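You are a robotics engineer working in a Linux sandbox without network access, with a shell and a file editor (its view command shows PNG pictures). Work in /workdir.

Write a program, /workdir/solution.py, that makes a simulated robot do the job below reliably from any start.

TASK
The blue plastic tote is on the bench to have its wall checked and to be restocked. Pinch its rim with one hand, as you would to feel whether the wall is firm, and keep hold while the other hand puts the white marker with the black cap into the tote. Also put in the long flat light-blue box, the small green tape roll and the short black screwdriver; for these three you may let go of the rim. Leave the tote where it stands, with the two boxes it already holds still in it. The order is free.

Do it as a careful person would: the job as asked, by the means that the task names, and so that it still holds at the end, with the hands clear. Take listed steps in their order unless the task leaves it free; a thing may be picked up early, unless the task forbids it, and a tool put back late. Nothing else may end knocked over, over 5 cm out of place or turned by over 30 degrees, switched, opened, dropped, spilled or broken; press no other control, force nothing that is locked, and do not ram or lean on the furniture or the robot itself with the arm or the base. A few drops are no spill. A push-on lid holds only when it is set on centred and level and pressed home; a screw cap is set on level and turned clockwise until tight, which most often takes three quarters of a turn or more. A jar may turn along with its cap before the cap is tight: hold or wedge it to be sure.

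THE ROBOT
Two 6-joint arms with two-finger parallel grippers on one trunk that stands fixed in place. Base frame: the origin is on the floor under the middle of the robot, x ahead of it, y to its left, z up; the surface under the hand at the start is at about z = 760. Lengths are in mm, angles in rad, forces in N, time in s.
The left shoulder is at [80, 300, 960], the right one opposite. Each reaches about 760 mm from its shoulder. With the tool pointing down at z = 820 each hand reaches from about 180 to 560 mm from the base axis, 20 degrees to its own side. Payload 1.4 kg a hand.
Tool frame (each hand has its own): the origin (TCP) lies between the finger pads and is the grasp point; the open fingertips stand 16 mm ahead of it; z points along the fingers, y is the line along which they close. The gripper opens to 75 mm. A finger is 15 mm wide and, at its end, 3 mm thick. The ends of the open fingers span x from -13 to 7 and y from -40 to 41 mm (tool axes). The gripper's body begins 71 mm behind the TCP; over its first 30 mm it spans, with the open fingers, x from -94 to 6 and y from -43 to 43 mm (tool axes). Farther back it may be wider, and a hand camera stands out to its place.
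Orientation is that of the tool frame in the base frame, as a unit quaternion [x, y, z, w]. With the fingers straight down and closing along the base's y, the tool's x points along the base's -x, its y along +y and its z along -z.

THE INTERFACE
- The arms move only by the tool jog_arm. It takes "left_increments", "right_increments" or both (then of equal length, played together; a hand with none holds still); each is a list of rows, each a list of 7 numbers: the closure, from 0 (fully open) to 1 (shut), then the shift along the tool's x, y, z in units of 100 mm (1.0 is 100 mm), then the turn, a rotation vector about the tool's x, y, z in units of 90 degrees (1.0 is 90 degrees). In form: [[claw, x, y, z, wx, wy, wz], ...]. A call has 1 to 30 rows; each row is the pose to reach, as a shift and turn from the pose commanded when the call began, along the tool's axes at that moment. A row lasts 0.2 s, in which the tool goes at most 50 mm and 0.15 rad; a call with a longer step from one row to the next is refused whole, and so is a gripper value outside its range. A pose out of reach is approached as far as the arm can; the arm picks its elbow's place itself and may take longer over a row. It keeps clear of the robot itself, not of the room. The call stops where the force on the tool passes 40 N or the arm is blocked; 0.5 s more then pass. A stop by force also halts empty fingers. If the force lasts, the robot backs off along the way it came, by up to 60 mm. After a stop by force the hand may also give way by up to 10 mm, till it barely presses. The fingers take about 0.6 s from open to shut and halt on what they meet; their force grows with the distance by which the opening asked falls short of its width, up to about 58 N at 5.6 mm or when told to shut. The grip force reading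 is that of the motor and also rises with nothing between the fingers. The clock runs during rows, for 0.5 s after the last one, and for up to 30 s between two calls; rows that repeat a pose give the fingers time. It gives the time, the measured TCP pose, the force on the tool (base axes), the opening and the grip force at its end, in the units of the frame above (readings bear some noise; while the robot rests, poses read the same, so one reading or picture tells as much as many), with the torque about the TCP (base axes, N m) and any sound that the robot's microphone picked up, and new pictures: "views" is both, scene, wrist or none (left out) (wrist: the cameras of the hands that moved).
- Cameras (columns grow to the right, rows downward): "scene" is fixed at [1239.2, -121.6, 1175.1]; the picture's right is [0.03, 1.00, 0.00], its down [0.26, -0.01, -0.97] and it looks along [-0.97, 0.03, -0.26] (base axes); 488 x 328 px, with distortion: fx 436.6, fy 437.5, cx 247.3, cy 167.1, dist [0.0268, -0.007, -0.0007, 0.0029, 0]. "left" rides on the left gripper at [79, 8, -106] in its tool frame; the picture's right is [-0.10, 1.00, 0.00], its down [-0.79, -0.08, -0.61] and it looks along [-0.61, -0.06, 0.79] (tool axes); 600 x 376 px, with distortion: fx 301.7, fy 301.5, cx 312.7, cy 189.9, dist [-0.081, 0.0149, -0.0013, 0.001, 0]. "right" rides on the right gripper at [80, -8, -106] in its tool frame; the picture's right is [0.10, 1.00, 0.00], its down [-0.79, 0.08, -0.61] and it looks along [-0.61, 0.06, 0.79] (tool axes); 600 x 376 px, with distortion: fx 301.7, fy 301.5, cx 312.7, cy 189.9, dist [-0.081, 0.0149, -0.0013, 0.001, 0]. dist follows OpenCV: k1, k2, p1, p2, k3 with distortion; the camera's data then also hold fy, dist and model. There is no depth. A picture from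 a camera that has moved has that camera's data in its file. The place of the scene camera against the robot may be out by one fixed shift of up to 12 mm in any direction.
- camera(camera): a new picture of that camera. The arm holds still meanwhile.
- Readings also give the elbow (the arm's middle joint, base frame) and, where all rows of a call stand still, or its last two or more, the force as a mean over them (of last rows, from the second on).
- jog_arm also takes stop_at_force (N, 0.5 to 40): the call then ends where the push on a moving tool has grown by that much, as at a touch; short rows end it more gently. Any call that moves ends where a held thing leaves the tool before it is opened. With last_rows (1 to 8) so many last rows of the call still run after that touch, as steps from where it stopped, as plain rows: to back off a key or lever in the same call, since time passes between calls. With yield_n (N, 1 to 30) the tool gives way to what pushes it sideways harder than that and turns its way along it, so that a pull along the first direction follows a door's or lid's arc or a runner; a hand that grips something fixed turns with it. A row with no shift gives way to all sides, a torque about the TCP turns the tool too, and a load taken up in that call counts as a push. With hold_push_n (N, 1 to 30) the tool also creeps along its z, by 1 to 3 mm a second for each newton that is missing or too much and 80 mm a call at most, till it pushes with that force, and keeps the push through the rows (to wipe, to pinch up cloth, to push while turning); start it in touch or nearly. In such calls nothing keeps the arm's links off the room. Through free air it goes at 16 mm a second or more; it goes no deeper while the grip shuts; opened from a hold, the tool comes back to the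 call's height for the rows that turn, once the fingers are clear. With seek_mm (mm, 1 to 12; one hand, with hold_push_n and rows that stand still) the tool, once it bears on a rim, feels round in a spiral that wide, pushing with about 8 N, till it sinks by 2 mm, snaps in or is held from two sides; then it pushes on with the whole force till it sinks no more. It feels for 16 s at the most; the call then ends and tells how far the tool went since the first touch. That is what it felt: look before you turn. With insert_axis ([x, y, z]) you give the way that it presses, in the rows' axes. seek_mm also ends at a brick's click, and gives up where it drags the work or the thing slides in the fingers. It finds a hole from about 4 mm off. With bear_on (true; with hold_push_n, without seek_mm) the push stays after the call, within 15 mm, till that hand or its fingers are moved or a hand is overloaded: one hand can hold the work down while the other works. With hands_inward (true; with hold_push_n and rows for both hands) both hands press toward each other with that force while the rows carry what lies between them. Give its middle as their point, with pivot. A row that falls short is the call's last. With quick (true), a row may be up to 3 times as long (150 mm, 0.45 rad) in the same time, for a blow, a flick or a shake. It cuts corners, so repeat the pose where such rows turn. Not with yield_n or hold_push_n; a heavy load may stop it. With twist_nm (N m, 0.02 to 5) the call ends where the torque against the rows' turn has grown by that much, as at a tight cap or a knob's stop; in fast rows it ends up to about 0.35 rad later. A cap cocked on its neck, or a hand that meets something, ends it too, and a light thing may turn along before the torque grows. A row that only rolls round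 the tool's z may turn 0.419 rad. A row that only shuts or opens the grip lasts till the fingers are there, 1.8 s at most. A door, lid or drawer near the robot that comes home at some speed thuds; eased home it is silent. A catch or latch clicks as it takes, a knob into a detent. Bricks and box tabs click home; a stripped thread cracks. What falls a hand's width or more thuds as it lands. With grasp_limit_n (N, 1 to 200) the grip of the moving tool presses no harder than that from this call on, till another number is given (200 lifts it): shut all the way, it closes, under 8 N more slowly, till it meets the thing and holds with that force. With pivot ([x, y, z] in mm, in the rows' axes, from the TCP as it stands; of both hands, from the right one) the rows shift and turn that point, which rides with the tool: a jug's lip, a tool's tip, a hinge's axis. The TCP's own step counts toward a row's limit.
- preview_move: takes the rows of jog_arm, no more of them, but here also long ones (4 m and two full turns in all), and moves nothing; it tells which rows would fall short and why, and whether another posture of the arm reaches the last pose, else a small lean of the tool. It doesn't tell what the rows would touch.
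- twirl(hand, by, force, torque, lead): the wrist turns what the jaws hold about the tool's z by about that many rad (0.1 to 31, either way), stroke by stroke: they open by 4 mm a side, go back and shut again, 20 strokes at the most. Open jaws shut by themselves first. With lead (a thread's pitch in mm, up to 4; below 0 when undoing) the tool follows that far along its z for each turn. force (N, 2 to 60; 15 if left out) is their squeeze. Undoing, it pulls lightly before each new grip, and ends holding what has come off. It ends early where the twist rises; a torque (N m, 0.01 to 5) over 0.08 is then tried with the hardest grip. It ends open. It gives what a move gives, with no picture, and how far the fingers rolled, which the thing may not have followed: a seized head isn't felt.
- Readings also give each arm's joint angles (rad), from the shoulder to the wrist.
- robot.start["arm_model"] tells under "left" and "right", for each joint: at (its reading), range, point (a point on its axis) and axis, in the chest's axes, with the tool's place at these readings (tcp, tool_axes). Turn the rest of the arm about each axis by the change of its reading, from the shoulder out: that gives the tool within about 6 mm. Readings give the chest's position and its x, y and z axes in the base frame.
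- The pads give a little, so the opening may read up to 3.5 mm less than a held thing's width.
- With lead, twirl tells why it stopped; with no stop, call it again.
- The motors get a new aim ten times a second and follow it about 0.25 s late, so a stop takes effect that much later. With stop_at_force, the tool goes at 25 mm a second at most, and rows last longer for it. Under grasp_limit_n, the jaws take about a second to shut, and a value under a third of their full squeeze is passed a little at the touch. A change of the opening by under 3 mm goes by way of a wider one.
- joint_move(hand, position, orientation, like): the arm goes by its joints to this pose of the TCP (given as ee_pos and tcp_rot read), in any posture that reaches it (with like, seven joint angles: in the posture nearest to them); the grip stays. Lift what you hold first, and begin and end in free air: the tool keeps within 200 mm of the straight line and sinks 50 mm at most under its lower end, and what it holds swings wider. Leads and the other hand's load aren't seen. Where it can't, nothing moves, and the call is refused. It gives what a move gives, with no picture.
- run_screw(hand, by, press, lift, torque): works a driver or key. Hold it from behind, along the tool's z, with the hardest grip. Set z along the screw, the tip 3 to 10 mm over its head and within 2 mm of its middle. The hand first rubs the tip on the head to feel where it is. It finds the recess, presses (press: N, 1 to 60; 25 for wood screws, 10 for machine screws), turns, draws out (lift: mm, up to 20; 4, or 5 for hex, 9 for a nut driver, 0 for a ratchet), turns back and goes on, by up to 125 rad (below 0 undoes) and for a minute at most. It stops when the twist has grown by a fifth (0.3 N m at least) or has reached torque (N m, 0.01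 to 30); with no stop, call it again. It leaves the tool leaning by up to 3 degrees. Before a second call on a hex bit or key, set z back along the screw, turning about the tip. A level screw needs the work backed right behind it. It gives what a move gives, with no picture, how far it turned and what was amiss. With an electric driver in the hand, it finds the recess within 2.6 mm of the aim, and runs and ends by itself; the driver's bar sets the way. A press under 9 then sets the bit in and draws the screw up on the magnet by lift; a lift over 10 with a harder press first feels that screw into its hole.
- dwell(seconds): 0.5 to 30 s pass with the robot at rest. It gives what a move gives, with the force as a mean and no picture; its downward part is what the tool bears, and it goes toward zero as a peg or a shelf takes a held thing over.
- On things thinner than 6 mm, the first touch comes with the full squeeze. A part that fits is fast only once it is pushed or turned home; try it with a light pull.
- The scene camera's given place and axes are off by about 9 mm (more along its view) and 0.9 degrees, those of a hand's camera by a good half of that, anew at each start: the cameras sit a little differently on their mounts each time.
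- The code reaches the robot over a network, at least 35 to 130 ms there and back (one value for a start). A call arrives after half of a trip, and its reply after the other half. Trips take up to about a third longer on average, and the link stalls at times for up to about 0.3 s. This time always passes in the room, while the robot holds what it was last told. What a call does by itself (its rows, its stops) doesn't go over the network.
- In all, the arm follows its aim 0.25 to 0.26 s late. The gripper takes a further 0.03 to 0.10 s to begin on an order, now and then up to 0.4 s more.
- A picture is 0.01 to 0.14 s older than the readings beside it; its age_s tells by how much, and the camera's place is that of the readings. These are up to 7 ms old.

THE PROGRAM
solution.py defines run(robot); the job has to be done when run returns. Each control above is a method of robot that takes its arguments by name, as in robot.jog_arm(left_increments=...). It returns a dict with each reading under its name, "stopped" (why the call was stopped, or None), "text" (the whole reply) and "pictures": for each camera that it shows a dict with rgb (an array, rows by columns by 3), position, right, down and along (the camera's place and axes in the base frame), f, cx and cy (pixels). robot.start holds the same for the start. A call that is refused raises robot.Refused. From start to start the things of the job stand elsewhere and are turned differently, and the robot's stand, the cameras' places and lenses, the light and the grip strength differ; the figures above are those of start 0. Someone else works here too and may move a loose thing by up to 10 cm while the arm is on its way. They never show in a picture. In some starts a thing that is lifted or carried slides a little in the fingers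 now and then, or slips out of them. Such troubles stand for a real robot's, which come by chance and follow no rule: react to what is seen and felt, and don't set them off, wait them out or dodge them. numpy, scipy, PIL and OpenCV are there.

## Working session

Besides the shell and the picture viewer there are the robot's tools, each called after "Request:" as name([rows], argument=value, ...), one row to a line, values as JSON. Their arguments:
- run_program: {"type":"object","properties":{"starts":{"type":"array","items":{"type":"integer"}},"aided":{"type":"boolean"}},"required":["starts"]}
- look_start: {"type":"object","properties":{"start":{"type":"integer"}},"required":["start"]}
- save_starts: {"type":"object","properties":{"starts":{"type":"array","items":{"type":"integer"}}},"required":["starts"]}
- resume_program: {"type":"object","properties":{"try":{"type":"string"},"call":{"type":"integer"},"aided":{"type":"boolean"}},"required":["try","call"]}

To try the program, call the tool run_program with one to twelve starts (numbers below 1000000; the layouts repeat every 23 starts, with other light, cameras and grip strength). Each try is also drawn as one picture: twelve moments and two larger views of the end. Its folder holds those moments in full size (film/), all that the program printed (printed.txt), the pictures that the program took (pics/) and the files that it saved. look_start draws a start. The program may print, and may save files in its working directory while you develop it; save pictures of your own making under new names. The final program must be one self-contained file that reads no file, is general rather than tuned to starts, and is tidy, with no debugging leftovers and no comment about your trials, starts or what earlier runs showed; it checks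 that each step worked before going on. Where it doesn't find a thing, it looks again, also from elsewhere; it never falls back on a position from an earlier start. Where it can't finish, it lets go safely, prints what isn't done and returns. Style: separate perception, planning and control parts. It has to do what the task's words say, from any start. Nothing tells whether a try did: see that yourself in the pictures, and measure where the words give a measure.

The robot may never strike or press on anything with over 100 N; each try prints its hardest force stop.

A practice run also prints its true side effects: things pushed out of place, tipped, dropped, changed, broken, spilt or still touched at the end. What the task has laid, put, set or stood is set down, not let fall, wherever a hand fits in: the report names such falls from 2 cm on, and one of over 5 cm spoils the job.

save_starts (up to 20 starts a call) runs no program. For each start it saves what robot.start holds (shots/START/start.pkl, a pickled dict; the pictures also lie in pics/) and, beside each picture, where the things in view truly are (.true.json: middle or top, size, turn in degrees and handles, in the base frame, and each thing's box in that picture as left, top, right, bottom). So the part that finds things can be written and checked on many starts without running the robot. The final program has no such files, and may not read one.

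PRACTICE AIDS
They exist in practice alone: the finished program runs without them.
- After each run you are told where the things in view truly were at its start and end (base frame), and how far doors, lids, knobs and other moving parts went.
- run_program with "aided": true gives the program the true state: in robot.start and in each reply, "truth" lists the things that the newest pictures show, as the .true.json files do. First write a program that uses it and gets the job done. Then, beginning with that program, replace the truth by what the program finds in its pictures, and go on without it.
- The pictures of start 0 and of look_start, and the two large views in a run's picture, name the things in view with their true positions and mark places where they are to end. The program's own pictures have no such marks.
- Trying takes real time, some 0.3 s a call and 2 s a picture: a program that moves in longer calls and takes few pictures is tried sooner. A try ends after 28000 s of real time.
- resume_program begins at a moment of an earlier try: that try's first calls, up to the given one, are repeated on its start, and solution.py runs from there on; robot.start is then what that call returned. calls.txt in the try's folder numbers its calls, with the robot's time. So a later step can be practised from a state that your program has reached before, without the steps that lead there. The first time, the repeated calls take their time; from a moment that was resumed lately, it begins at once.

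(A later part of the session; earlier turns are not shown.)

```bash
cd /workdir; cat dev/lm.py dev/tab.py; python dev/lm.py runs/003_start0/log.pkl right; python dev/tab.py
```

```text
import sys,pickle,cv2,numpy as np
log=pickle.load(open(sys.argv[1],'rb'))
cam=sys.argv[2]
ims=[]
for i,(tag,tg,cl,r) in enumerate(log):
    if cam in r.get('pictures',{}):
        im=r['pictures'][cam]['rgb'][:,:,::-1].copy()
        cv2.putText(im,f'{i} {tag}',(5,20),0,0.6,(0,255,255),2)
        ims.append(cv2.resize(im,(450,282)))
while len(ims)%4: ims.append(np.zeros_like(ims[0]))
cv2.imwrite(f'dev/lm.png',np.vstack([np.hstack(ims[i:i+4]) for i in range(0,len(ims),4)]))
import json,pickle,sys
names=set()
for s in range(40):
    try: d=json.load(open(f'shots/{s}/pics/000_scene.true.json'))
    except: continue
    T={t['name']:t for t in d['things']}
    names|=set(T)
    st=pickle.load(open(f'shots/{s}/start.pkl','rb'))
    out=f'{s:2d} '
    for n in ['blue tote','marker pen','nozzle strip box','insulating tape','stubby screwdriver','filter box','swab box']:
        t=T.get(n)
        if t: out+=f"{n[:6]} {t['centre'][0]:4.0f},{t['centre'][1]:5.0f},{t['centre'][2]:3.0f} y{t['yaw']:5.0f} | "
        else: out+=n[:6]+' ---- | '
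    print(out)
print(names)
for s in range(40):
    try: d=json.load(open(f'shots/{s}/pics/000_scene.true.json'))
    except: continue
    T={t['name']:t for t in d['things']}
    st=pickle.load(open(f'shots/{s}/start.pkl','rb'))
    print(s,[T[n]['size'] for n in ['blue tote','marker pen','nozzle strip box','insulating tape','stubby screwdriver','filter box','swab box'] if n in T], T['blue tote']['foot_top_z'], st['left_ee_pos'], st['pictures']['scene']['position'], T.get('blue print button',{}).get('centre'), len(T))
 0 blue t  455, -116,804 y   77 | marker  432, -302,769 y   20 | nozzle  526,  177,770 y  100 | insula  405,  265,769 y  -84 | stubby  498, -407,776 y -164 | filter  435, -156,795 y  167 | swab b  465,  -74,795 y  167 | 
 1 blue t  412,  -37,804 y -176 | marker  529, -230,769 y  -10 | nozzle  447,  221,770 y -155 | insula  572,  449,769 y  113 | stubby  503, -348,776 y  114 | filter  456,  -44,795 y  -86 | swab b  369,  -40,795 y  -86 | 
 2 blue t  436,   27,804 y -148 | marker  390, -279,769 y -176 | nozzle  398,  342,770 y  -33 | insula  604,  454,769 y  -72 | stubby  463, -467,776 y  162 | filter  478,   41,795 y  -58 | swab b  399,    4,795 y  -58 | 
 3 blue t  419,  -19,804 y -173 | marker  352, -207,769 y -172 | nozzle  357,  250,770 y   47 | insula  462,  501,769 y  -44 | stubby  456, -444,776 y   65 | filter  463,  -24,795 y  -83 | swab b  376,  -24,795 y  -83 | 
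 4 blue t  482,  -71,804 y   99 | marker  443, -242,769 y  -20 | nozzle  436,  256,770 y  149 | insula  583,  402,769 y  -64 | stubby  397, -360,776 y -100 | filter  479, -115,795 y -171 | swab b  475,  -29,795 y -171 | 
 5 blue t  465,  -39,804 y  154 | marker  480, -250,769 y    0 | nozzle  425,  209,770 y -174 | insula  561,  440,769 y  171 | stubby  484, -457,776 y  -31 | filter  499,  -67,795 y -116 | swab b  426,  -20,795 y -116 | 
 6 blue t  469,    0,804 y   -2 | marker  422, -324,769 y  -95 | nozzle  431,  265,770 y -109 | insula  551,  313,769 y   26 | stubby  567, -364,776 y  -58 | filter  426,   12,795 y   88 | swab b  512,   -2,795 y   88 | 
 7 blue t  527,    2,804 y   14 | marker  561, -244,769 y   61 | nozzle  519,  318,770 y    8 | insula  518,  568,769 y  -31 | stubby  578, -417,776 y -166 | filter  483,    1,795 y  104 | swab b  569,   13,795 y  104 | 
 8 blue t  422,  -40,804 y   -5 | marker  513, -277,769 y  -76 | nozzle  480,  257,770 y -136 | insula  374,  399,769 y   79 | stubby  453, -423,776 y  160 | filter  380,  -26,795 y   85 | swab b  465,  -44,795 y   85 | 
 9 blue t  455,    5,804 y   96 | marker  434, -227,769 y   88 | nozzle  402,  181,770 y   -9 | insula  393,  321,769 y   67 | stubby  385, -433,776 y   40 | filter  450,  -39,795 y -174 | swab b  450,   48,795 y -174 | 
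10 blue t  527,  -10,804 y  -92 | marker  554, -239,769 y   81 | nozzle  443,  269,770 y    4 | insula  629,  320,769 y   76 | stubby  559, -362,776 y -179 | filter  538,   33,795 y   -2 | swab b  526,  -53,795 y   -2 | 
11 blue t  550,   33,804 y -171 | marker  519, -236,769 y  116 | nozzle  532,  298,770 y  -25 | insula  516,  414,769 y  175 | stubby  507, -456,776 y  -43 | filter  594,   30,795 y  -81 | swab b  508,   26,795 y  -81 | 
12 blue t  540,  -50,804 y    0 | marker  505, -289,769 y   11 | nozzle  572,  171,770 y  162 | insula  623,  471,769 y  -37 | stubby  548, -370,776 y -159 | filter  497,  -40,795 y   90 | swab b  583,  -50,795 y   90 | 
13 blue t  451,  -82,804 y -174 | marker  508, -377,769 y  -67 | nozzle  553,  299,770 y  -89 | insula  475,  359,769 y  -99 | stubby  378, -385,776 y  -36 | filter  495,  -87,795 y  -84 | swab b  408,  -87,795 y  -84 | 
14 blue t  451,  -11,804 y   57 | marker  478, -241,769 y  151 | nozzle  422,  289,770 y   40 | insula  473,  497,769 y  -67 | stubby  530, -379,776 y -111 | filter  419,  -42,795 y  147 | swab b  475,   25,795 y  147 | 
15 blue t  418,  -88,804 y -123 | marker  429, -387,769 y  151 | nozzle  496,  229,770 y   84 | insula  448,  392,769 y  -12 | stubby  450, -512,776 y -146 | filter  450,  -57,795 y  -33 | swab b  395, -124,795 y  -33 | 
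16 blue t  445,  -16,804 y   62 | marker  545, -221,769 y  166 | nozzle  444,  204,770 y   12 | insula  527,  502,769 y  155 | stubby  368, -242,776 y -134 | filter  416,  -49,795 y  152 | swab b  465,   22,795 y  152 | 
17 blue t  477,   61,804 y  173 | marker  434, -154,769 y -176 | nozzle  478,  394,770 y   97 | insula  565,  487,769 y  177 | stubby  595, -414,776 y  148 | filter  519,   46,795 y  -97 | swab b  434,   66,795 y  -97 | 
18 blue t  441,  -49,804 y  107 | marker  354, -273,769 y   80 | nozzle  592,  326,770 y   94 | insula  424,  460,769 y  -57 | stubby  440, -280,776 y   69 | filter  444,  -93,795 y -163 | swab b  428,   -8,795 y -163 | 
19 blue t  499,  -78,804 y   13 | marker  469, -383,769 y   -3 | nozzle  371,  249,770 y -101 | insula  487,  377,769 y -169 | stubby  472, -495,776 y  -84 | filter  455,  -78,795 y  103 | swab b  541,  -68,795 y  103 | 
20 blue t  416,  -35,804 y  -89 | marker  494, -205,769 y  -11 | nozzle  490,  268,770 y   75 | insula  335,  346,769 y -121 | stubby  503, -455,776 y -109 | filter  425,    8,795 y    1 | swab b  417,  -78,795 y    1 | 
21 blue t  432,   -3,804 y  -19 | marker  414, -228,769 y  151 | nozzle  512,  322,770 y   99 | insula  386,  483,769 y -134 | stubby  466, -355,776 y   36 | filter  395,   21,795 y   71 | swab b  473,  -17,795 y   71 | 
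22 blue t  417,   16,804 y  -14 | marker  400, -180,769 y   -8 | nozzle  531,  397,770 y  -67 | insula  413,  378,769 y  -76 | stubby  461, -363,776 y -104 | filter  378,   36,795 y   76 | swab b  459,    5,795 y   76 | 
23 blue t  455, -116,804 y   77 | marker  432, -302,769 y   20 | nozzle  526,  177,770 y  100 | insula  405,  265,769 y  -84 | stubby  498, -407,776 y -164 | filter  435, -156,795 y  167 | swab b  465,  -74,795 y  167 | 
24 blue t  412,  -37,804 y -176 | marker  529, -230,769 y  -10 | nozzle  447,  221,770 y -155 | insula  572,  449,769 y  113 | stubby  503, -348,776 y  114 | filter  456,  -44,795 y  -86 | swab b  369,  -40,795 y  -86 | 
25 blue t  436,   27,804 y -148 | marker  390, -279,769 y -176 | nozzle  398,  342,770 y  -33 | insula  604,  454,769 y  -72 | stubby  463, -467,776 y  162 | filter  478,   41,795 y  -58 | swab b  399,    4,795 y  -58 | 
26 blue t  419,  -19,804 y -173 | marker  352, -207,769 y -172 | nozzle  357,  250,770 y   47 | insula  462,  501,769 y  -44 | stubby  456, -444,776 y   65 | filter  463,  -24,795 y  -83 | swab b  376,  -24,795 y  -83 | 
27 blue t  482,  -71,804 y   99 | marker  443, -242,769 y  -20 | nozzle  436,  256,770 y  149 | insula  583,  402,769 y  -64 | stubby  397, -360,776 y -100 | filter  479, -115,795 y -171 | swab b  475,  -29,795 y -171 | 
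28 blue t  465,  -39,804 y  154 | marker  480, -250,769 y    0 | nozzle  425,  209,770 y -174 | insula  561,  440,769 y  171 | stubby  484, -457,776 y  -31 | filter  499,  -67,795 y -116 | swab b  426,  -20,795 y -116 | 
29 blue t  469,    0,804 y   -2 | marker  422, -324,769 y  -95 | nozzle  431,  265,770 y -109 | insula  551,  313,769 y   26 | stubby  567, -364,776 y  -58 | filter  426,   12,795 y   88 | swab b  512,   -2,795 y   88 | 
30 blue t  527,    2,804 y   14 | marker  561, -244,769 y   61 | nozzle  519,  318,770 y    8 | insula  518,  568,769 y  -31 | stubby  578, -417,776 y -166 | filter  483,    1,795 y  104 | swab b  569,   13,795 y  104 | 
31 blue t  422,  -40,804 y   -5 | marker  513, -277,769 y  -76 | nozzle  480,  257,770 y -136 | insula  374,  399,769 y   79 | stubby  453, -423,776 y  160 | filter  380,  -26,795 y   85 | swab b  465,  -44,795 y   85 | 
32 blue t  455,    5,804 y   96 | marker  434, -227,769 y   88 | nozzle  402,  181,770 y   -9 | insula  393,  321,769 y   67 | stubby  385, -433,776 y   40 | filter  450,  -39,795 y -174 | swab b  450,   48,795 y -174 | 
33 blue t  527,  -10,804 y  -92 | marker  554, -239,769 y   81 | nozzle  443,  269,770 y    4 | insula  629,  320,769 y   76 | stubby  559, -362,776 y -179 | filter  538,   33,795 y   -2 | swab b  526,  -53,795 y   -2 | 
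34 blue t  550,   33,804 y -171 | marker  519, -236,769 y  116 | nozzle  532,  298,770 y  -25 | insula  516,  414,769 y  175 | stubby  507, -456,776 y  -43 | filter  594,   30,795 y  -81 | swab b  508,   26,795 y  -81 | 
35 blue t  540,  -50,804 y    0 | marker  505, -289,769 y   11 | nozzle  572,  171,770 y  162 | insula  623,  471,769 y  -37 | stubby  548, -370,776 y -159 | filter  497,  -40,795 y   90 | swab b  583,  -50,795 y   90 | 
36 blue t  451,  -82,804 y -174 | marker  508, -377,769 y  -67 | nozzle  553,  299,770 y  -89 | insula  475,  359,769 y  -99 | stubby  378, -385,776 y  -36 | filter  495,  -87,795 y  -84 | swab b  408,  -87,795 y  -84 | 
37 blue t  451,  -11,804 y   57 | marker  478, -241,769 y  151 | nozzle  422,  289,770 y   40 | insula  473,  497,769 y  -67 | stubby  530, -379,776 y -111 | filter  419,  -42,795 y  147 | swab b  475,   25,795 y  147 | 
38 blue t  418,  -88,804 y -123 | marker  429, -387,769 y  151 | nozzle  496,  229,770 y   84 | insula  448,  392,769 y  -12 | stubby  450, -512,776 y -146 | filter  450,  -57,795 y  -33 | swab b  395, -124,795 y  -33 | 
39 blue t  445,  -16,804 y   62 | marker  545, -221,769 y  166 | nozzle  444,  204,770 y   12 | insula  527,  502,769 y  155 | stubby  368, -242,776 y -134 | filter  416,  -49,795 y  152 | swab b  465,   22,795 y  152 | 
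{'blue tote', 'filter box', 'bench scale', 'lint-free foam pad', 'swab box', 'marker pen', 'stubby screwdriver', 'nozzle strip box', 'blue print button', 'rubber stamp', 'ink cartridge', 'lab beaker', 'insulating tape', 'proof head', 'tool drawer', 'proof sheet', 'ink pad', 'tape drawer', 'cartridge drawer', 'bench scale tare button', 'proof printer power switch'}
0 [[208.0, 284.0, 88.0], [135.0, 20.0, 18.0], [205.0, 46.0, 20.0], [62.0, 62.0, 19.0], [95.0, 36.0, 33.0], [210.0, 78.0, 62.0], [220.0, 78.0, 62.0]] [760.0, 848.0] [396.7, 302.1, 885.6] [1239.2 -121.6 1175.1] [685.0, -262.0, 788.0] 16
1 [[208.0, 284.0, 88.0], [135.0, 20.0, 18.0], [205.0, 46.0, 20.0], [62.0, 62.0, 19.0], [95.0, 36.0, 33.0], [210.0, 78.0, 62.0], [220.0, 78.0, 62.0]] [760.0, 848.0] [397.5, 299.4, 885.2] [1237.3  -35.8 1346.4] [685.0, -212.0, 788.0] 16
2 [[208.0, 284.0, 88.0], [135.0, 20.0, 18.0], [205.0, 46.0, 20.0], [62.0, 62.0, 19.0], [95.0, 36.0, 33.0], [210.0, 78.0, 62.0], [220.0, 78.0, 62.0]] [760.0, 848.0] [399.0, 302.5, 884.9] [1309.7  255.9 1220.6] [685.0, -212.0, 788.0] 16
3 [[208.0, 284.0, 88.0], [135.0, 20.0, 18.0], [205.0, 46.0, 20.0], [62.0, 62.0, 19.0], [95.0, 36.0, 33.0], [210.0, 78.0, 62.0], [220.0, 78.0, 62.0]] [760.0, 848.0] [398.9, 301.5, 886.3] [1228.1 -130.4 1368. ] [635.0, -212.0, 788.0] 16
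4 [[208.0, 284.0, 88.0], [135.0, 20.0, 18.0], [205.0, 46.0, 20.0], [62.0, 62.0, 19.0], [95.0, 36.0, 33.0], [210.0, 78.0, 62.0], [220.0, 78.0, 62.0]] [760.0, 848.0] [396.4, 300.5, 885.6] [ 981.6 -598.4 1316.8] [685.0, -212.0, 788.0] 16
5 [[208.0, 284.0, 88.0], [135.0, 20.0, 18.0], [205.0, 46.0, 20.0], [62.0, 62.0, 19.0], [95.0, 36.0, 33.0], [210.0, 78.0, 62.0], [220.0, 78.0, 62.0]] [760.0, 848.0] [397.1, 300.9, 885.0] [1660.4   91.8 1326.7] [685.0, -212.0, 788.0] 16
6 [[208.0, 284.0, 88.0], [135.0, 20.0, 18.0], [205.0, 46.0, 20.0], [62.0, 62.0, 19.0], [95.0, 36.0, 33.0], [210.0, 78.0, 62.0], [220.0, 78.0, 62.0]] [760.0, 848.0] [396.6, 302.4, 885.4] [1024.3  547.1 1289.4] [735.0, -212.0, 788.0] 16
7 [[208.0, 284.0, 88.0], [135.0, 20.0, 18.0], [205.0, 46.0, 20.0], [62.0, 62.0, 19.0], [95.0, 36.0, 33.0], [210.0, 78.0, 62.0], [220.0, 78.0, 62.0]] [760.0, 848.0] [396.7, 298.5, 885.4] [1321.5 -392.7 1212.1] [735.0, -162.0, 788.0] 16
8 [[208.0, 284.0, 88.0], [135.0, 20.0, 18.0], [205.0, 46.0, 20.0], [62.0, 62.0, 19.0], [95.0, 36.0, 33.0], [210.0, 78.0, 62.0], [220.0, 78.0, 62.0]] [760.0, 849.0] [398.1, 297.5, 885.5] [ 891.5 -739.6 1204.7] [685.0, -212.0, 788.0] 16
9 [[208.0, 284.0, 88.0], [135.0, 20.0, 18.0], [205.0, 46.0, 20.0], [62.0, 62.0, 19.0], [95.0, 36.0, 33.0], [210.0, 78.0, 62.0], [220.0, 78.0, 62.0]] [760.0, 848.0] [398.1, 300.6, 885.7] [1211.8   66.9 1220.7] [685.0, -212.0, 788.0] 16
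10 [[208.0, 284.0, 88.0], [135.0, 20.0, 18.0], [205.0, 46.0, 20.0], [62.0, 62.0, 19.0], [95.0, 36.0, 33.0], [210.0, 78.0, 62.0], [220.0, 78.0, 62.0]] [760.0, 848.0] [394.7, 303.0, 886.6] [1195.5 -256.3 1318.4] [735.0, -212.0, 788.0] 16
11 [[208.0, 284.0, 88.0], [135.0, 20.0, 18.0], [205.0, 46.0, 20.0], [62.0, 62.0, 19.0], [95.0, 36.0, 33.0], [210.0, 78.0, 62.0], [220.0, 78.0, 62.0]] [760.0, 848.0] [399.5, 300.1, 884.0] [1522.4  569.5 1408.8] [735.0, -212.0, 788.0] 16
12 [[208.0, 284.0, 88.0], [135.0, 20.0, 18.0], [205.0, 46.0, 20.0], [62.0, 62.0, 19.0], [95.0, 36.0, 33.0], [210.0, 78.0, 62.0], [220.0, 78.0, 62.0]] [760.0, 848.0] [397.6, 297.4, 885.1] [1332.7  198.6 1301.7] [735.0, -262.0, 788.0] 16
13 [[208.0, 284.0, 88.0], [135.0, 20.0, 18.0], [205.0, 46.0, 20.0], [62.0, 62.0, 19.0], [95.0, 36.0, 33.0], [210.0, 78.0, 62.0], [220.0, 78.0, 62.0]] [760.0, 848.0] [398.2, 300.4, 885.8] [ 923.7 -806.2 1234. ] None 14
14 [[208.0, 284.0, 88.0], [135.0, 20.0, 18.0], [205.0, 46.0, 20.0], [62.0, 62.0, 19.0], [95.0, 36.0, 33.0], [210.0, 78.0, 62.0], [220.0, 78.0, 62.0]] [760.0, 848.0] [393.1, 300.6, 889.6] [1168.1 -438.1 1295.3] [685.0, -162.0, 788.0] 16
15 [[208.0, 284.0, 88.0], [135.0, 20.0, 18.0], [205.0, 46.0, 20.0], [62.0, 62.0, 19.0], [95.0, 36.0, 33.0], [210.0, 78.0, 62.0], [220.0, 78.0, 62.0]] [760.0, 848.0] [395.3, 300.0, 888.3] [1110.9  980.  1296.1] [635.0, -262.0, 788.0] 16
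16 [[208.0, 284.0, 88.0], [135.0, 20.0, 18.0], [205.0, 46.0, 20.0], [62.0, 62.0, 19.0], [95.0, 36.0, 33.0], [210.0, 78.0, 62.0], [220.0, 78.0, 62.0]] [760.0, 848.0] [397.8, 300.0, 885.3] [1224.3  274.7 1246.6] [685.0, -212.0, 788.0] 16
17 [[208.0, 284.0, 88.0], [135.0, 20.0, 18.0], [205.0, 46.0, 20.0], [62.0, 62.0, 19.0], [95.0, 36.0, 33.0], [210.0, 78.0, 62.0], [220.0, 78.0, 62.0]] [760.0, 848.0] [396.8, 300.2, 884.6] [1135.6 -601.1 1231.9] [735.0, -162.0, 788.0] 16
18 [[208.0, 284.0, 88.0], [135.0, 20.0, 18.0], [205.0, 46.0, 20.0], [62.0, 62.0, 19.0], [95.0, 36.0, 33.0], [210.0, 78.0, 62.0], [220.0, 78.0, 62.0]] [760.0, 848.0] [396.5, 297.6, 885.1] [1143.7 -234.1 1264.9] [685.0, -212.0, 788.0] 16
19 [[208.0, 284.0, 88.0], [135.0, 20.0, 18.0], [205.0, 46.0, 20.0], [62.0, 62.0, 19.0], [95.0, 36.0, 33.0], [210.0, 78.0, 62.0], [220.0, 78.0, 62.0]] [760.0, 848.0] [398.4, 302.7, 884.8] [1530.6 -554.4 1325.7] [685.0, -262.0, 788.0] 16
20 [[208.0, 284.0, 88.0], [135.0, 20.0, 18.0], [205.0, 46.0, 20.0], [62.0, 62.0, 19.0], [95.0, 36.0, 33.0], [210.0, 78.0, 62.0], [220.0, 78.0, 62.0]] [760.0, 848.0] [396.9, 299.6, 885.3] [1546.3  -83.8 1483. ] [635.0, -212.0, 788.0] 16
21 [[208.0, 284.0, 88.0], [135.0, 20.0, 18.0], [205.0, 46.0, 20.0], [62.0, 62.0, 19.0], [95.0, 36.0, 33.0], [210.0, 78.0, 62.0], [220.0, 78.0, 62.0]] [760.0, 849.0] [397.6, 299.2, 885.3] [1498.5 -370.7 1429.3] [685.0, -162.0, 788.0] 16
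22 [[208.0, 284.0, 88.0], [135.0, 20.0, 18.0], [205.0, 46.0, 20.0], [62.0, 62.0, 19.0], [95.0, 36.0, 33.0], [210.0, 78.0, 62.0], [220.0, 78.0, 62.0]] [760.0, 848.0] [393.8, 300.0, 889.1] [1148.4 -332.6 1326.6] [685.0, -162.0, 788.0] 16
23 [[208.0, 284.0, 88.0], [135.0, 20.0, 18.0], [205.0, 46.0, 20.0], [62.0, 62.0, 19.0], [95.0, 36.0, 33.0], [210.0, 78.0, 62.0], [220.0, 78.0, 62.0]] [760.0, 848.0] [396.9, 299.4, 885.7] [1187.1   45.5 1309.2] [685.0, -262.0, 788.0] 16
24 [[208.0, 284.0, 88.0], [135.0, 20.0, 18.0], [205.0, 46.0, 20.0], [62.0, 62.0, 19.0], [95.0, 36.0, 33.0], [210.0, 78.0, 62.0], [220.0, 78.0, 62.0]] [760.0, 848.0] [397.1, 299.6, 884.8] [1213.5  438.1 1150.2] [685.0, -212.0, 788.0] 16
25 [[208.0, 284.0, 88.0], [135.0, 20.0, 18.0], [205.0, 46.0, 20.0], [62.0, 62.0, 19.0], [95.0, 36.0, 33.0], [210.0, 78.0, 62.0], [220.0, 78.0, 62.0]] [760.0, 848.0] [399.3, 300.9, 885.6] [1310.3  173.1 1283.2] [685.0, -212.0, 788.0] 16
26 [[208.0, 284.0, 88.0], [135.0, 20.0, 18.0], [205.0, 46.0, 20.0], [62.0, 62.0, 19.0], [95.0, 36.0, 33.0], [210.0, 78.0, 62.0], [220.0, 78.0, 62.0]] [760.0, 848.0] [399.1, 301.1, 886.1] [1594.9  -83.9 1410.3] [635.0, -212.0, 788.0] 16
27 [[208.0, 284.0, 88.0], [135.0, 20.0, 18.0], [205.0, 46.0, 20.0], [62.0, 62.0, 19.0], [95.0, 36.0, 33.0], [210.0, 78.0, 62.0], [220.0, 78.0, 62.0]] [760.0, 848.0] [396.2, 297.8, 884.9] [1071.2 -513.4 1292.6] [685.0, -212.0, 788.0] 16
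28 [[208.0, 284.0, 88.0], [135.0, 20.0, 18.0], [205.0, 46.0, 20.0], [62.0, 62.0, 19.0], [95.0, 36.0, 33.0], [210.0, 78.0, 62.0], [220.0, 78.0, 62.0]] [760.0, 848.0] [397.4, 296.6, 885.8] [1586.6  433.6 1318. ] [685.0, -212.0, 788.0] 16
29 [[208.0, 284.0, 88.0], [135.0, 20.0, 18.0], [205.0, 46.0, 20.0], [62.0, 62.0, 19.0], [95.0, 36.0, 33.0], [210.0, 78.0, 62.0], [220.0, 78.0, 62.0]] [760.0, 848.0] [396.8, 300.3, 885.2] [ 749.7 -773.  1338.8] [735.0, -212.0, 788.0] 16
30 [[208.0, 284.0, 88.0], [135.0, 20.0, 18.0], [205.0, 46.0, 20.0], [62.0, 62.0, 19.0], [95.0, 36.0, 33.0], [210.0, 78.0, 62.0], [220.0, 78.0, 62.0]] [760.0, 848.0] [396.8, 302.4, 885.6] [1402.8   30.1 1339.8] [735.0, -162.0, 788.0] 16
31 [[208.0, 284.0, 88.0], [135.0, 20.0, 18.0], [205.0, 46.0, 20.0], [62.0, 62.0, 19.0], [95.0, 36.0, 33.0], [210.0, 78.0, 62.0], [220.0, 78.0, 62.0]] [760.0, 849.0] [398.1, 298.5, 885.3] [1557.  -310.8 1332.2] [685.0, -212.0, 788.0] 16
32 [[208.0, 284.0, 88.0], [135.0, 20.0, 18.0], [205.0, 46.0, 20.0], [62.0, 62.0, 19.0], [95.0, 36.0, 33.0], [210.0, 78.0, 62.0], [220.0, 78.0, 62.0]] [760.0, 848.0] [398.0, 298.7, 885.7] [1193.4 -147.1 1289.2] [685.0, -212.0, 788.0] 16
33 [[208.0, 284.0, 88.0], [135.0, 20.0, 18.0], [205.0, 46.0, 20.0], [62.0, 62.0, 19.0], [95.0, 36.0, 33.0], [210.0, 78.0, 62.0], [220.0, 78.0, 62.0]] [760.0, 848.0] [396.2, 297.6, 887.0] [1225.1 -249.9 1249. ] [735.0, -212.0, 788.0] 16
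34 [[208.0, 284.0, 88.0], [135.0, 20.0, 18.0], [205.0, 46.0, 20.0], [62.0, 62.0, 19.0], [95.0, 36.0, 33.0], [210.0, 78.0, 62.0], [220.0, 78.0, 62.0]] [760.0, 848.0] [399.2, 303.5, 885.1] [1384.3  784.  1375. ] [735.0, -212.0, 788.0] 16
35 [[208.0, 284.0, 88.0], [135.0, 20.0, 18.0], [205.0, 46.0, 20.0], [62.0, 62.0, 19.0], [95.0, 36.0, 33.0], [210.0, 78.0, 62.0], [220.0, 78.0, 62.0]] [760.0, 848.0] [397.8, 298.9, 885.4] [1613.6 -275.1 1455. ] [735.0, -262.0, 788.0] 16
36 [[208.0, 284.0, 88.0], [135.0, 20.0, 18.0], [205.0, 46.0, 20.0], [62.0, 62.0, 19.0], [95.0, 36.0, 33.0], [210.0, 78.0, 62.0], [220.0, 78.0, 62.0]] [760.0, 848.0] [398.1, 299.9, 886.0] [ 906.9 -839.5 1164.6] None 14
37 [[208.0, 284.0, 88.0], [135.0, 20.0, 18.0], [205.0, 46.0, 20.0], [62.0, 62.0, 19.0], [95.0, 36.0, 33.0], [210.0, 78.0, 62.0], [220.0, 78.0, 62.0]] [760.0, 848.0] [393.3, 299.9, 889.4] [1609.7 -177.5 1440.4] [685.0, -162.0, 788.0] 16
38 [[208.0, 284.0, 88.0], [135.0, 20.0, 18.0], [205.0, 46.0, 20.0], [62.0, 62.0, 19.0], [95.0, 36.0, 33.0], [210.0, 78.0, 62.0], [220.0, 78.0, 62.0]] [760.0, 848.0] [394.1, 300.0, 887.4] [ 930.7 -754.4 1356.4] [635.0, -262.0, 788.0] 16
39 [[208.0, 284.0, 88.0], [135.0, 20.0, 18.0], [205.0, 46.0, 20.0], [62.0, 62.0, 19.0], [95.0, 36.0, 33.0], [210.0, 78.0, 62.0], [220.0, 78.0, 62.0]] [760.0, 848.0] [398.0, 300.8, 885.2] [1260.7  139.8 1159.8] [685.0, -212.0, 788.0] 16
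```

View /workdir/dev/lm.png

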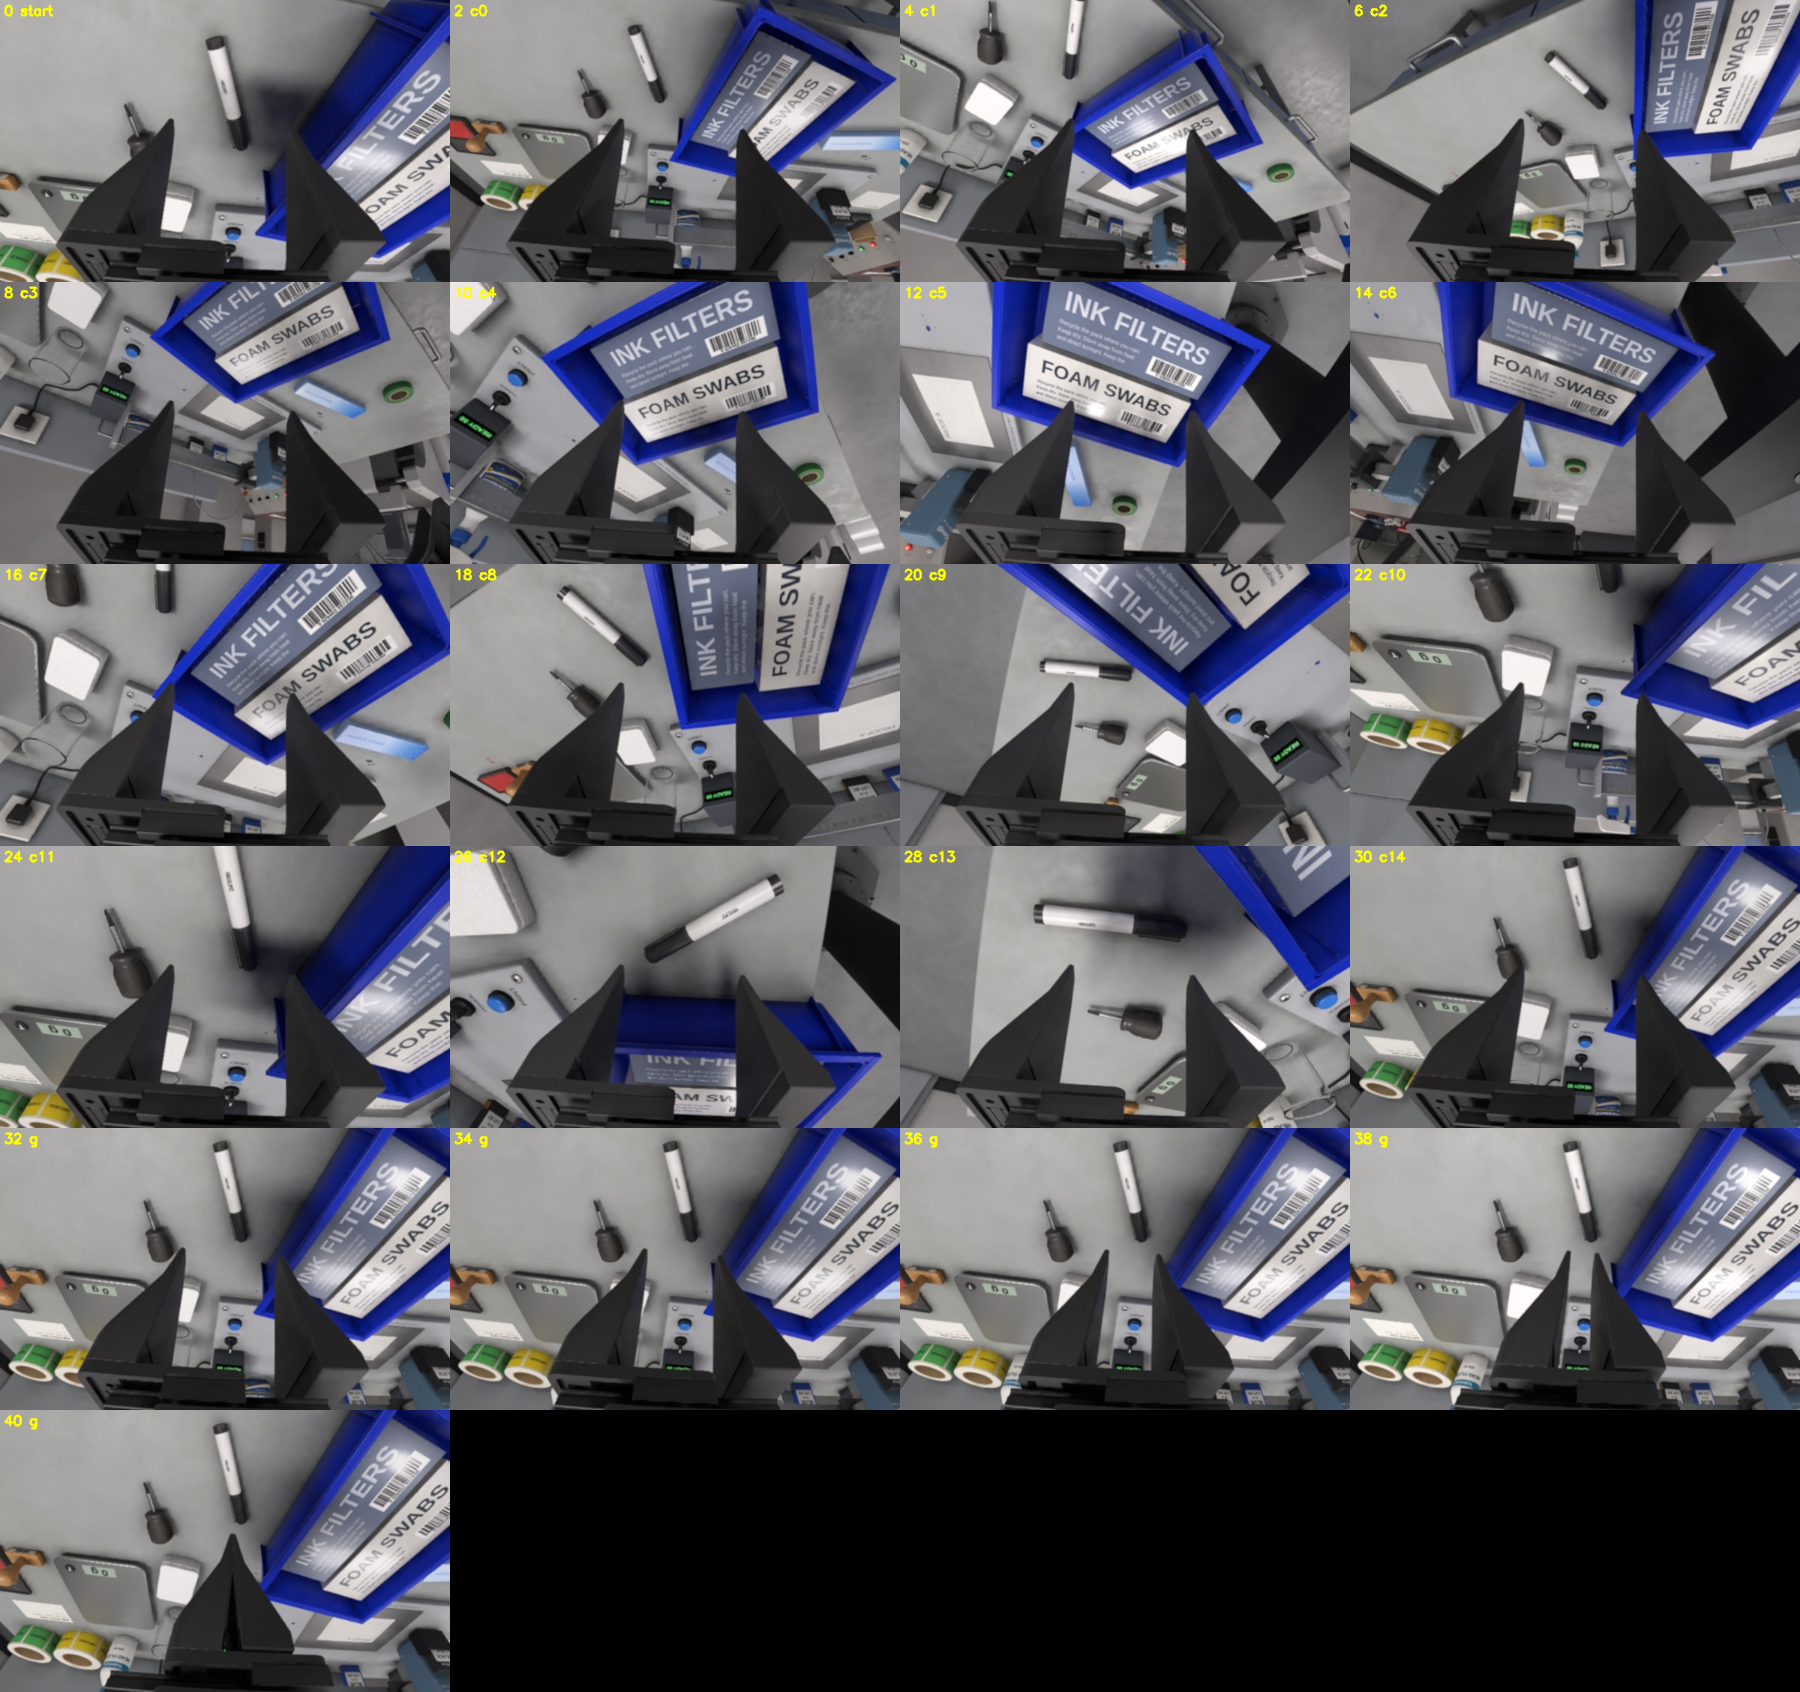

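```bash
cd /workdir; python -c "
import pickle,numpy as np,pprint
for s in (0,13):
    st=pickle.load(open(f'shots/{s}/start.pkl','rb'))
    pprint.pprint(st['arm_model']['left'],width=200,compact=True); print(st['left_joint angles'],st['left_ee_pos'],st['chest position'],st['chest axes'])
pprint.pprint(st['arm_model']['right'],width=200,compact=True)
log=pickle.load(open('runs/003_start0/log.pkl','rb'))
print(log[2][3]['text'])
"
```

```text
{'at': [-0.00611, 0.4653, 0.0, 1.62682, 1.04982, 1.56905, -0.00454],
 'axis': [[0.0, 0.0, -1.0], [-0.0061, 1.0, 0.0], [0.0, 0.0, 0.0], [-0.0061, 1.0, 0.0], [-0.0061, 1.0, 0.0], [1.0, 0.0061, -0.0004], [0.0004, 0.0017, 1.0]],
 'point': [[60.0, 300.0, -40.9], [80.0, 300.1, 0.0], [80.0, 300.1, 0.0], [198.5, 300.8, 235.9], [440.8, 302.3, 165.9], [480.3, 302.6, 91.9], [440.7, 302.3, 56.6]],
 'range': [[-2.58309, 3.01942], [-1.53589, 2.05949], [0.0, 0.0], [0.03491, 3.05433], [-1.53589, 1.53589], [0.03491, 3.10669], [-2.05949, 2.05949]],
 'slides': [False, False, False, False, False, False, False],
 'tcp': [396.7, 302.0, -74.4],
 'tool_axes': [[-1.0, -0.0015, 0.0004], [-0.0015, 1.0, -0.0017], [-0.0004, -0.0017, -1.0]]}
[-0.005, 0.466, 0.0, 1.627, 1.049, 1.569, -0.005] [396.7, 302.1, 885.6] [-0.0, -0.1, 960.0] [[1.0, 0.0, 0.0], [0.0, 1.0, 0.0], [0.0, 0.0, 1.0]]
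{'at': [0.00401, 0.46513, 0.0, 1.6249, 1.04615, 1.57935, -0.00489],
 'axis': [[0.0, 0.0, -1.0], [0.0041, 1.0, 0.0], [0.0, 0.0, 0.0], [0.0041, 1.0, 0.0], [0.0041, 1.0, 0.0], [1.0, -0.0041, 0.0054], [-0.0054, -0.0086, 0.9999]],
 'point': [[60.0, 300.0, -40.9], [80.0, 299.9, 0.0], [80.0, 299.9, 0.0], [198.4, 299.4, 235.9], [440.9, 298.4, 166.5], [480.8, 298.3, 92.7], [441.5, 298.8, 57.2]],
 'range': [[-2.58309, 3.01942], [-1.53589, 2.05949], [0.0, 0.0], [0.03491, 3.05433], [-1.53589, 1.53589], [0.03491, 3.10669], [-2.05949, 2.05949]],
 'slides': [False, False, False, False, False, False, False],
 'tcp': [398.2, 300.3, -74.1],
 'tool_axes': [[-0.9999, 0.009, -0.0053], [0.0089, 0.9999, 0.0087], [0.0054, 0.0086, -0.9999]]}
[0.003, 0.466, 0.0, 1.625, 1.045, 1.58, -0.005] [398.2, 300.4, 885.8] [0.0, -0.2, 959.9] [[1.0, 0.0, 0.0], [0.0, 1.0, 0.0], [0.0, 0.0, 1.0]]
{'at': [-0.71838, 0.48066, 0.0, 1.59349, 1.05121, 1.57935, -0.71541],
 'axis': [[0.0, 0.0, 1.0], [0.6581, 0.7529, 0.0], [0.0, 0.0, 0.0], [0.6581, 0.7529, 0.0], [0.6581, 0.7529, 0.0], [-0.7528, 0.6581, -0.0162], [0.0065, -0.0171, -0.9998]],
 'point': [[60.0, -300.0, -40.9], [75.1, -313.1, 0.0], [75.1, -313.1, 0.0], [167.0, -393.5, 234.1], [350.4, -553.8, 168.5], [381.0, -580.6, 95.1], [351.5, -555.2, 59.2]],
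 'range': [[-2.58309, 3.01942], [-1.53589, 2.05949], [0.0, 0.0], [0.03491, 3.05433], [-1.53589, 1.53589], [0.03491, 3.10669], [-2.05949, 2.05949]],
 'slides': [False, False, False, False, False, False, False],
 'tcp': [308.3, -557.3, -72.1],
 'tool_axes': [[-1.0, 0.003, -0.0066], [0.0031, 0.9999, -0.0171], [0.0065, -0.0171, -0.9998]]}
time_s: 2.4
left_ee_pos: [329.0, 249.4, 999.8]
left_tcp_rot: [-0.002, 0.996, 0.001, 0.088]
left_contact_force: [-0.2, 0.0, -1.9]
left_wrist_torque: [-0.04, -0.01, -0.04]
left_finger_gap: 75.0
left_finger_force: 0.0
left_joint angles: [0.176, 0.014, 0.0, 1.717, 1.237, 1.604, 0.178]
left_elbow: [82.4, 296.1, 1223.1]
right_ee_pos: [329.7, -249.9, 1000.9]
right_tcp_rot: [0.0, 0.996, -0.003, 0.088]
right_contact_force: [2.8, 0.0, -1.1]
right_wrist_torque: [0.05, 0.0, 0.09]
right_finger_gap: 74.9
right_finger_force: 0.1
right_joint angles: [0.178, 0.017, 0.0, 1.71, 1.243, 1.607, 0.175]
right_elbow: [83.1, -296.5, 1224.0]
left joints allow a turn about the tool's z of: [2.269, -1.92]
right joints allow a turn about the tool's z of: [1.92, -2.269]
chest position: [-0.0, -0.1, 960.0]
chest axes: [[1.0, 0.0, 0.0], [0.0, 1.0, 0.0], [0.0, 0.0, 1.0]]
```

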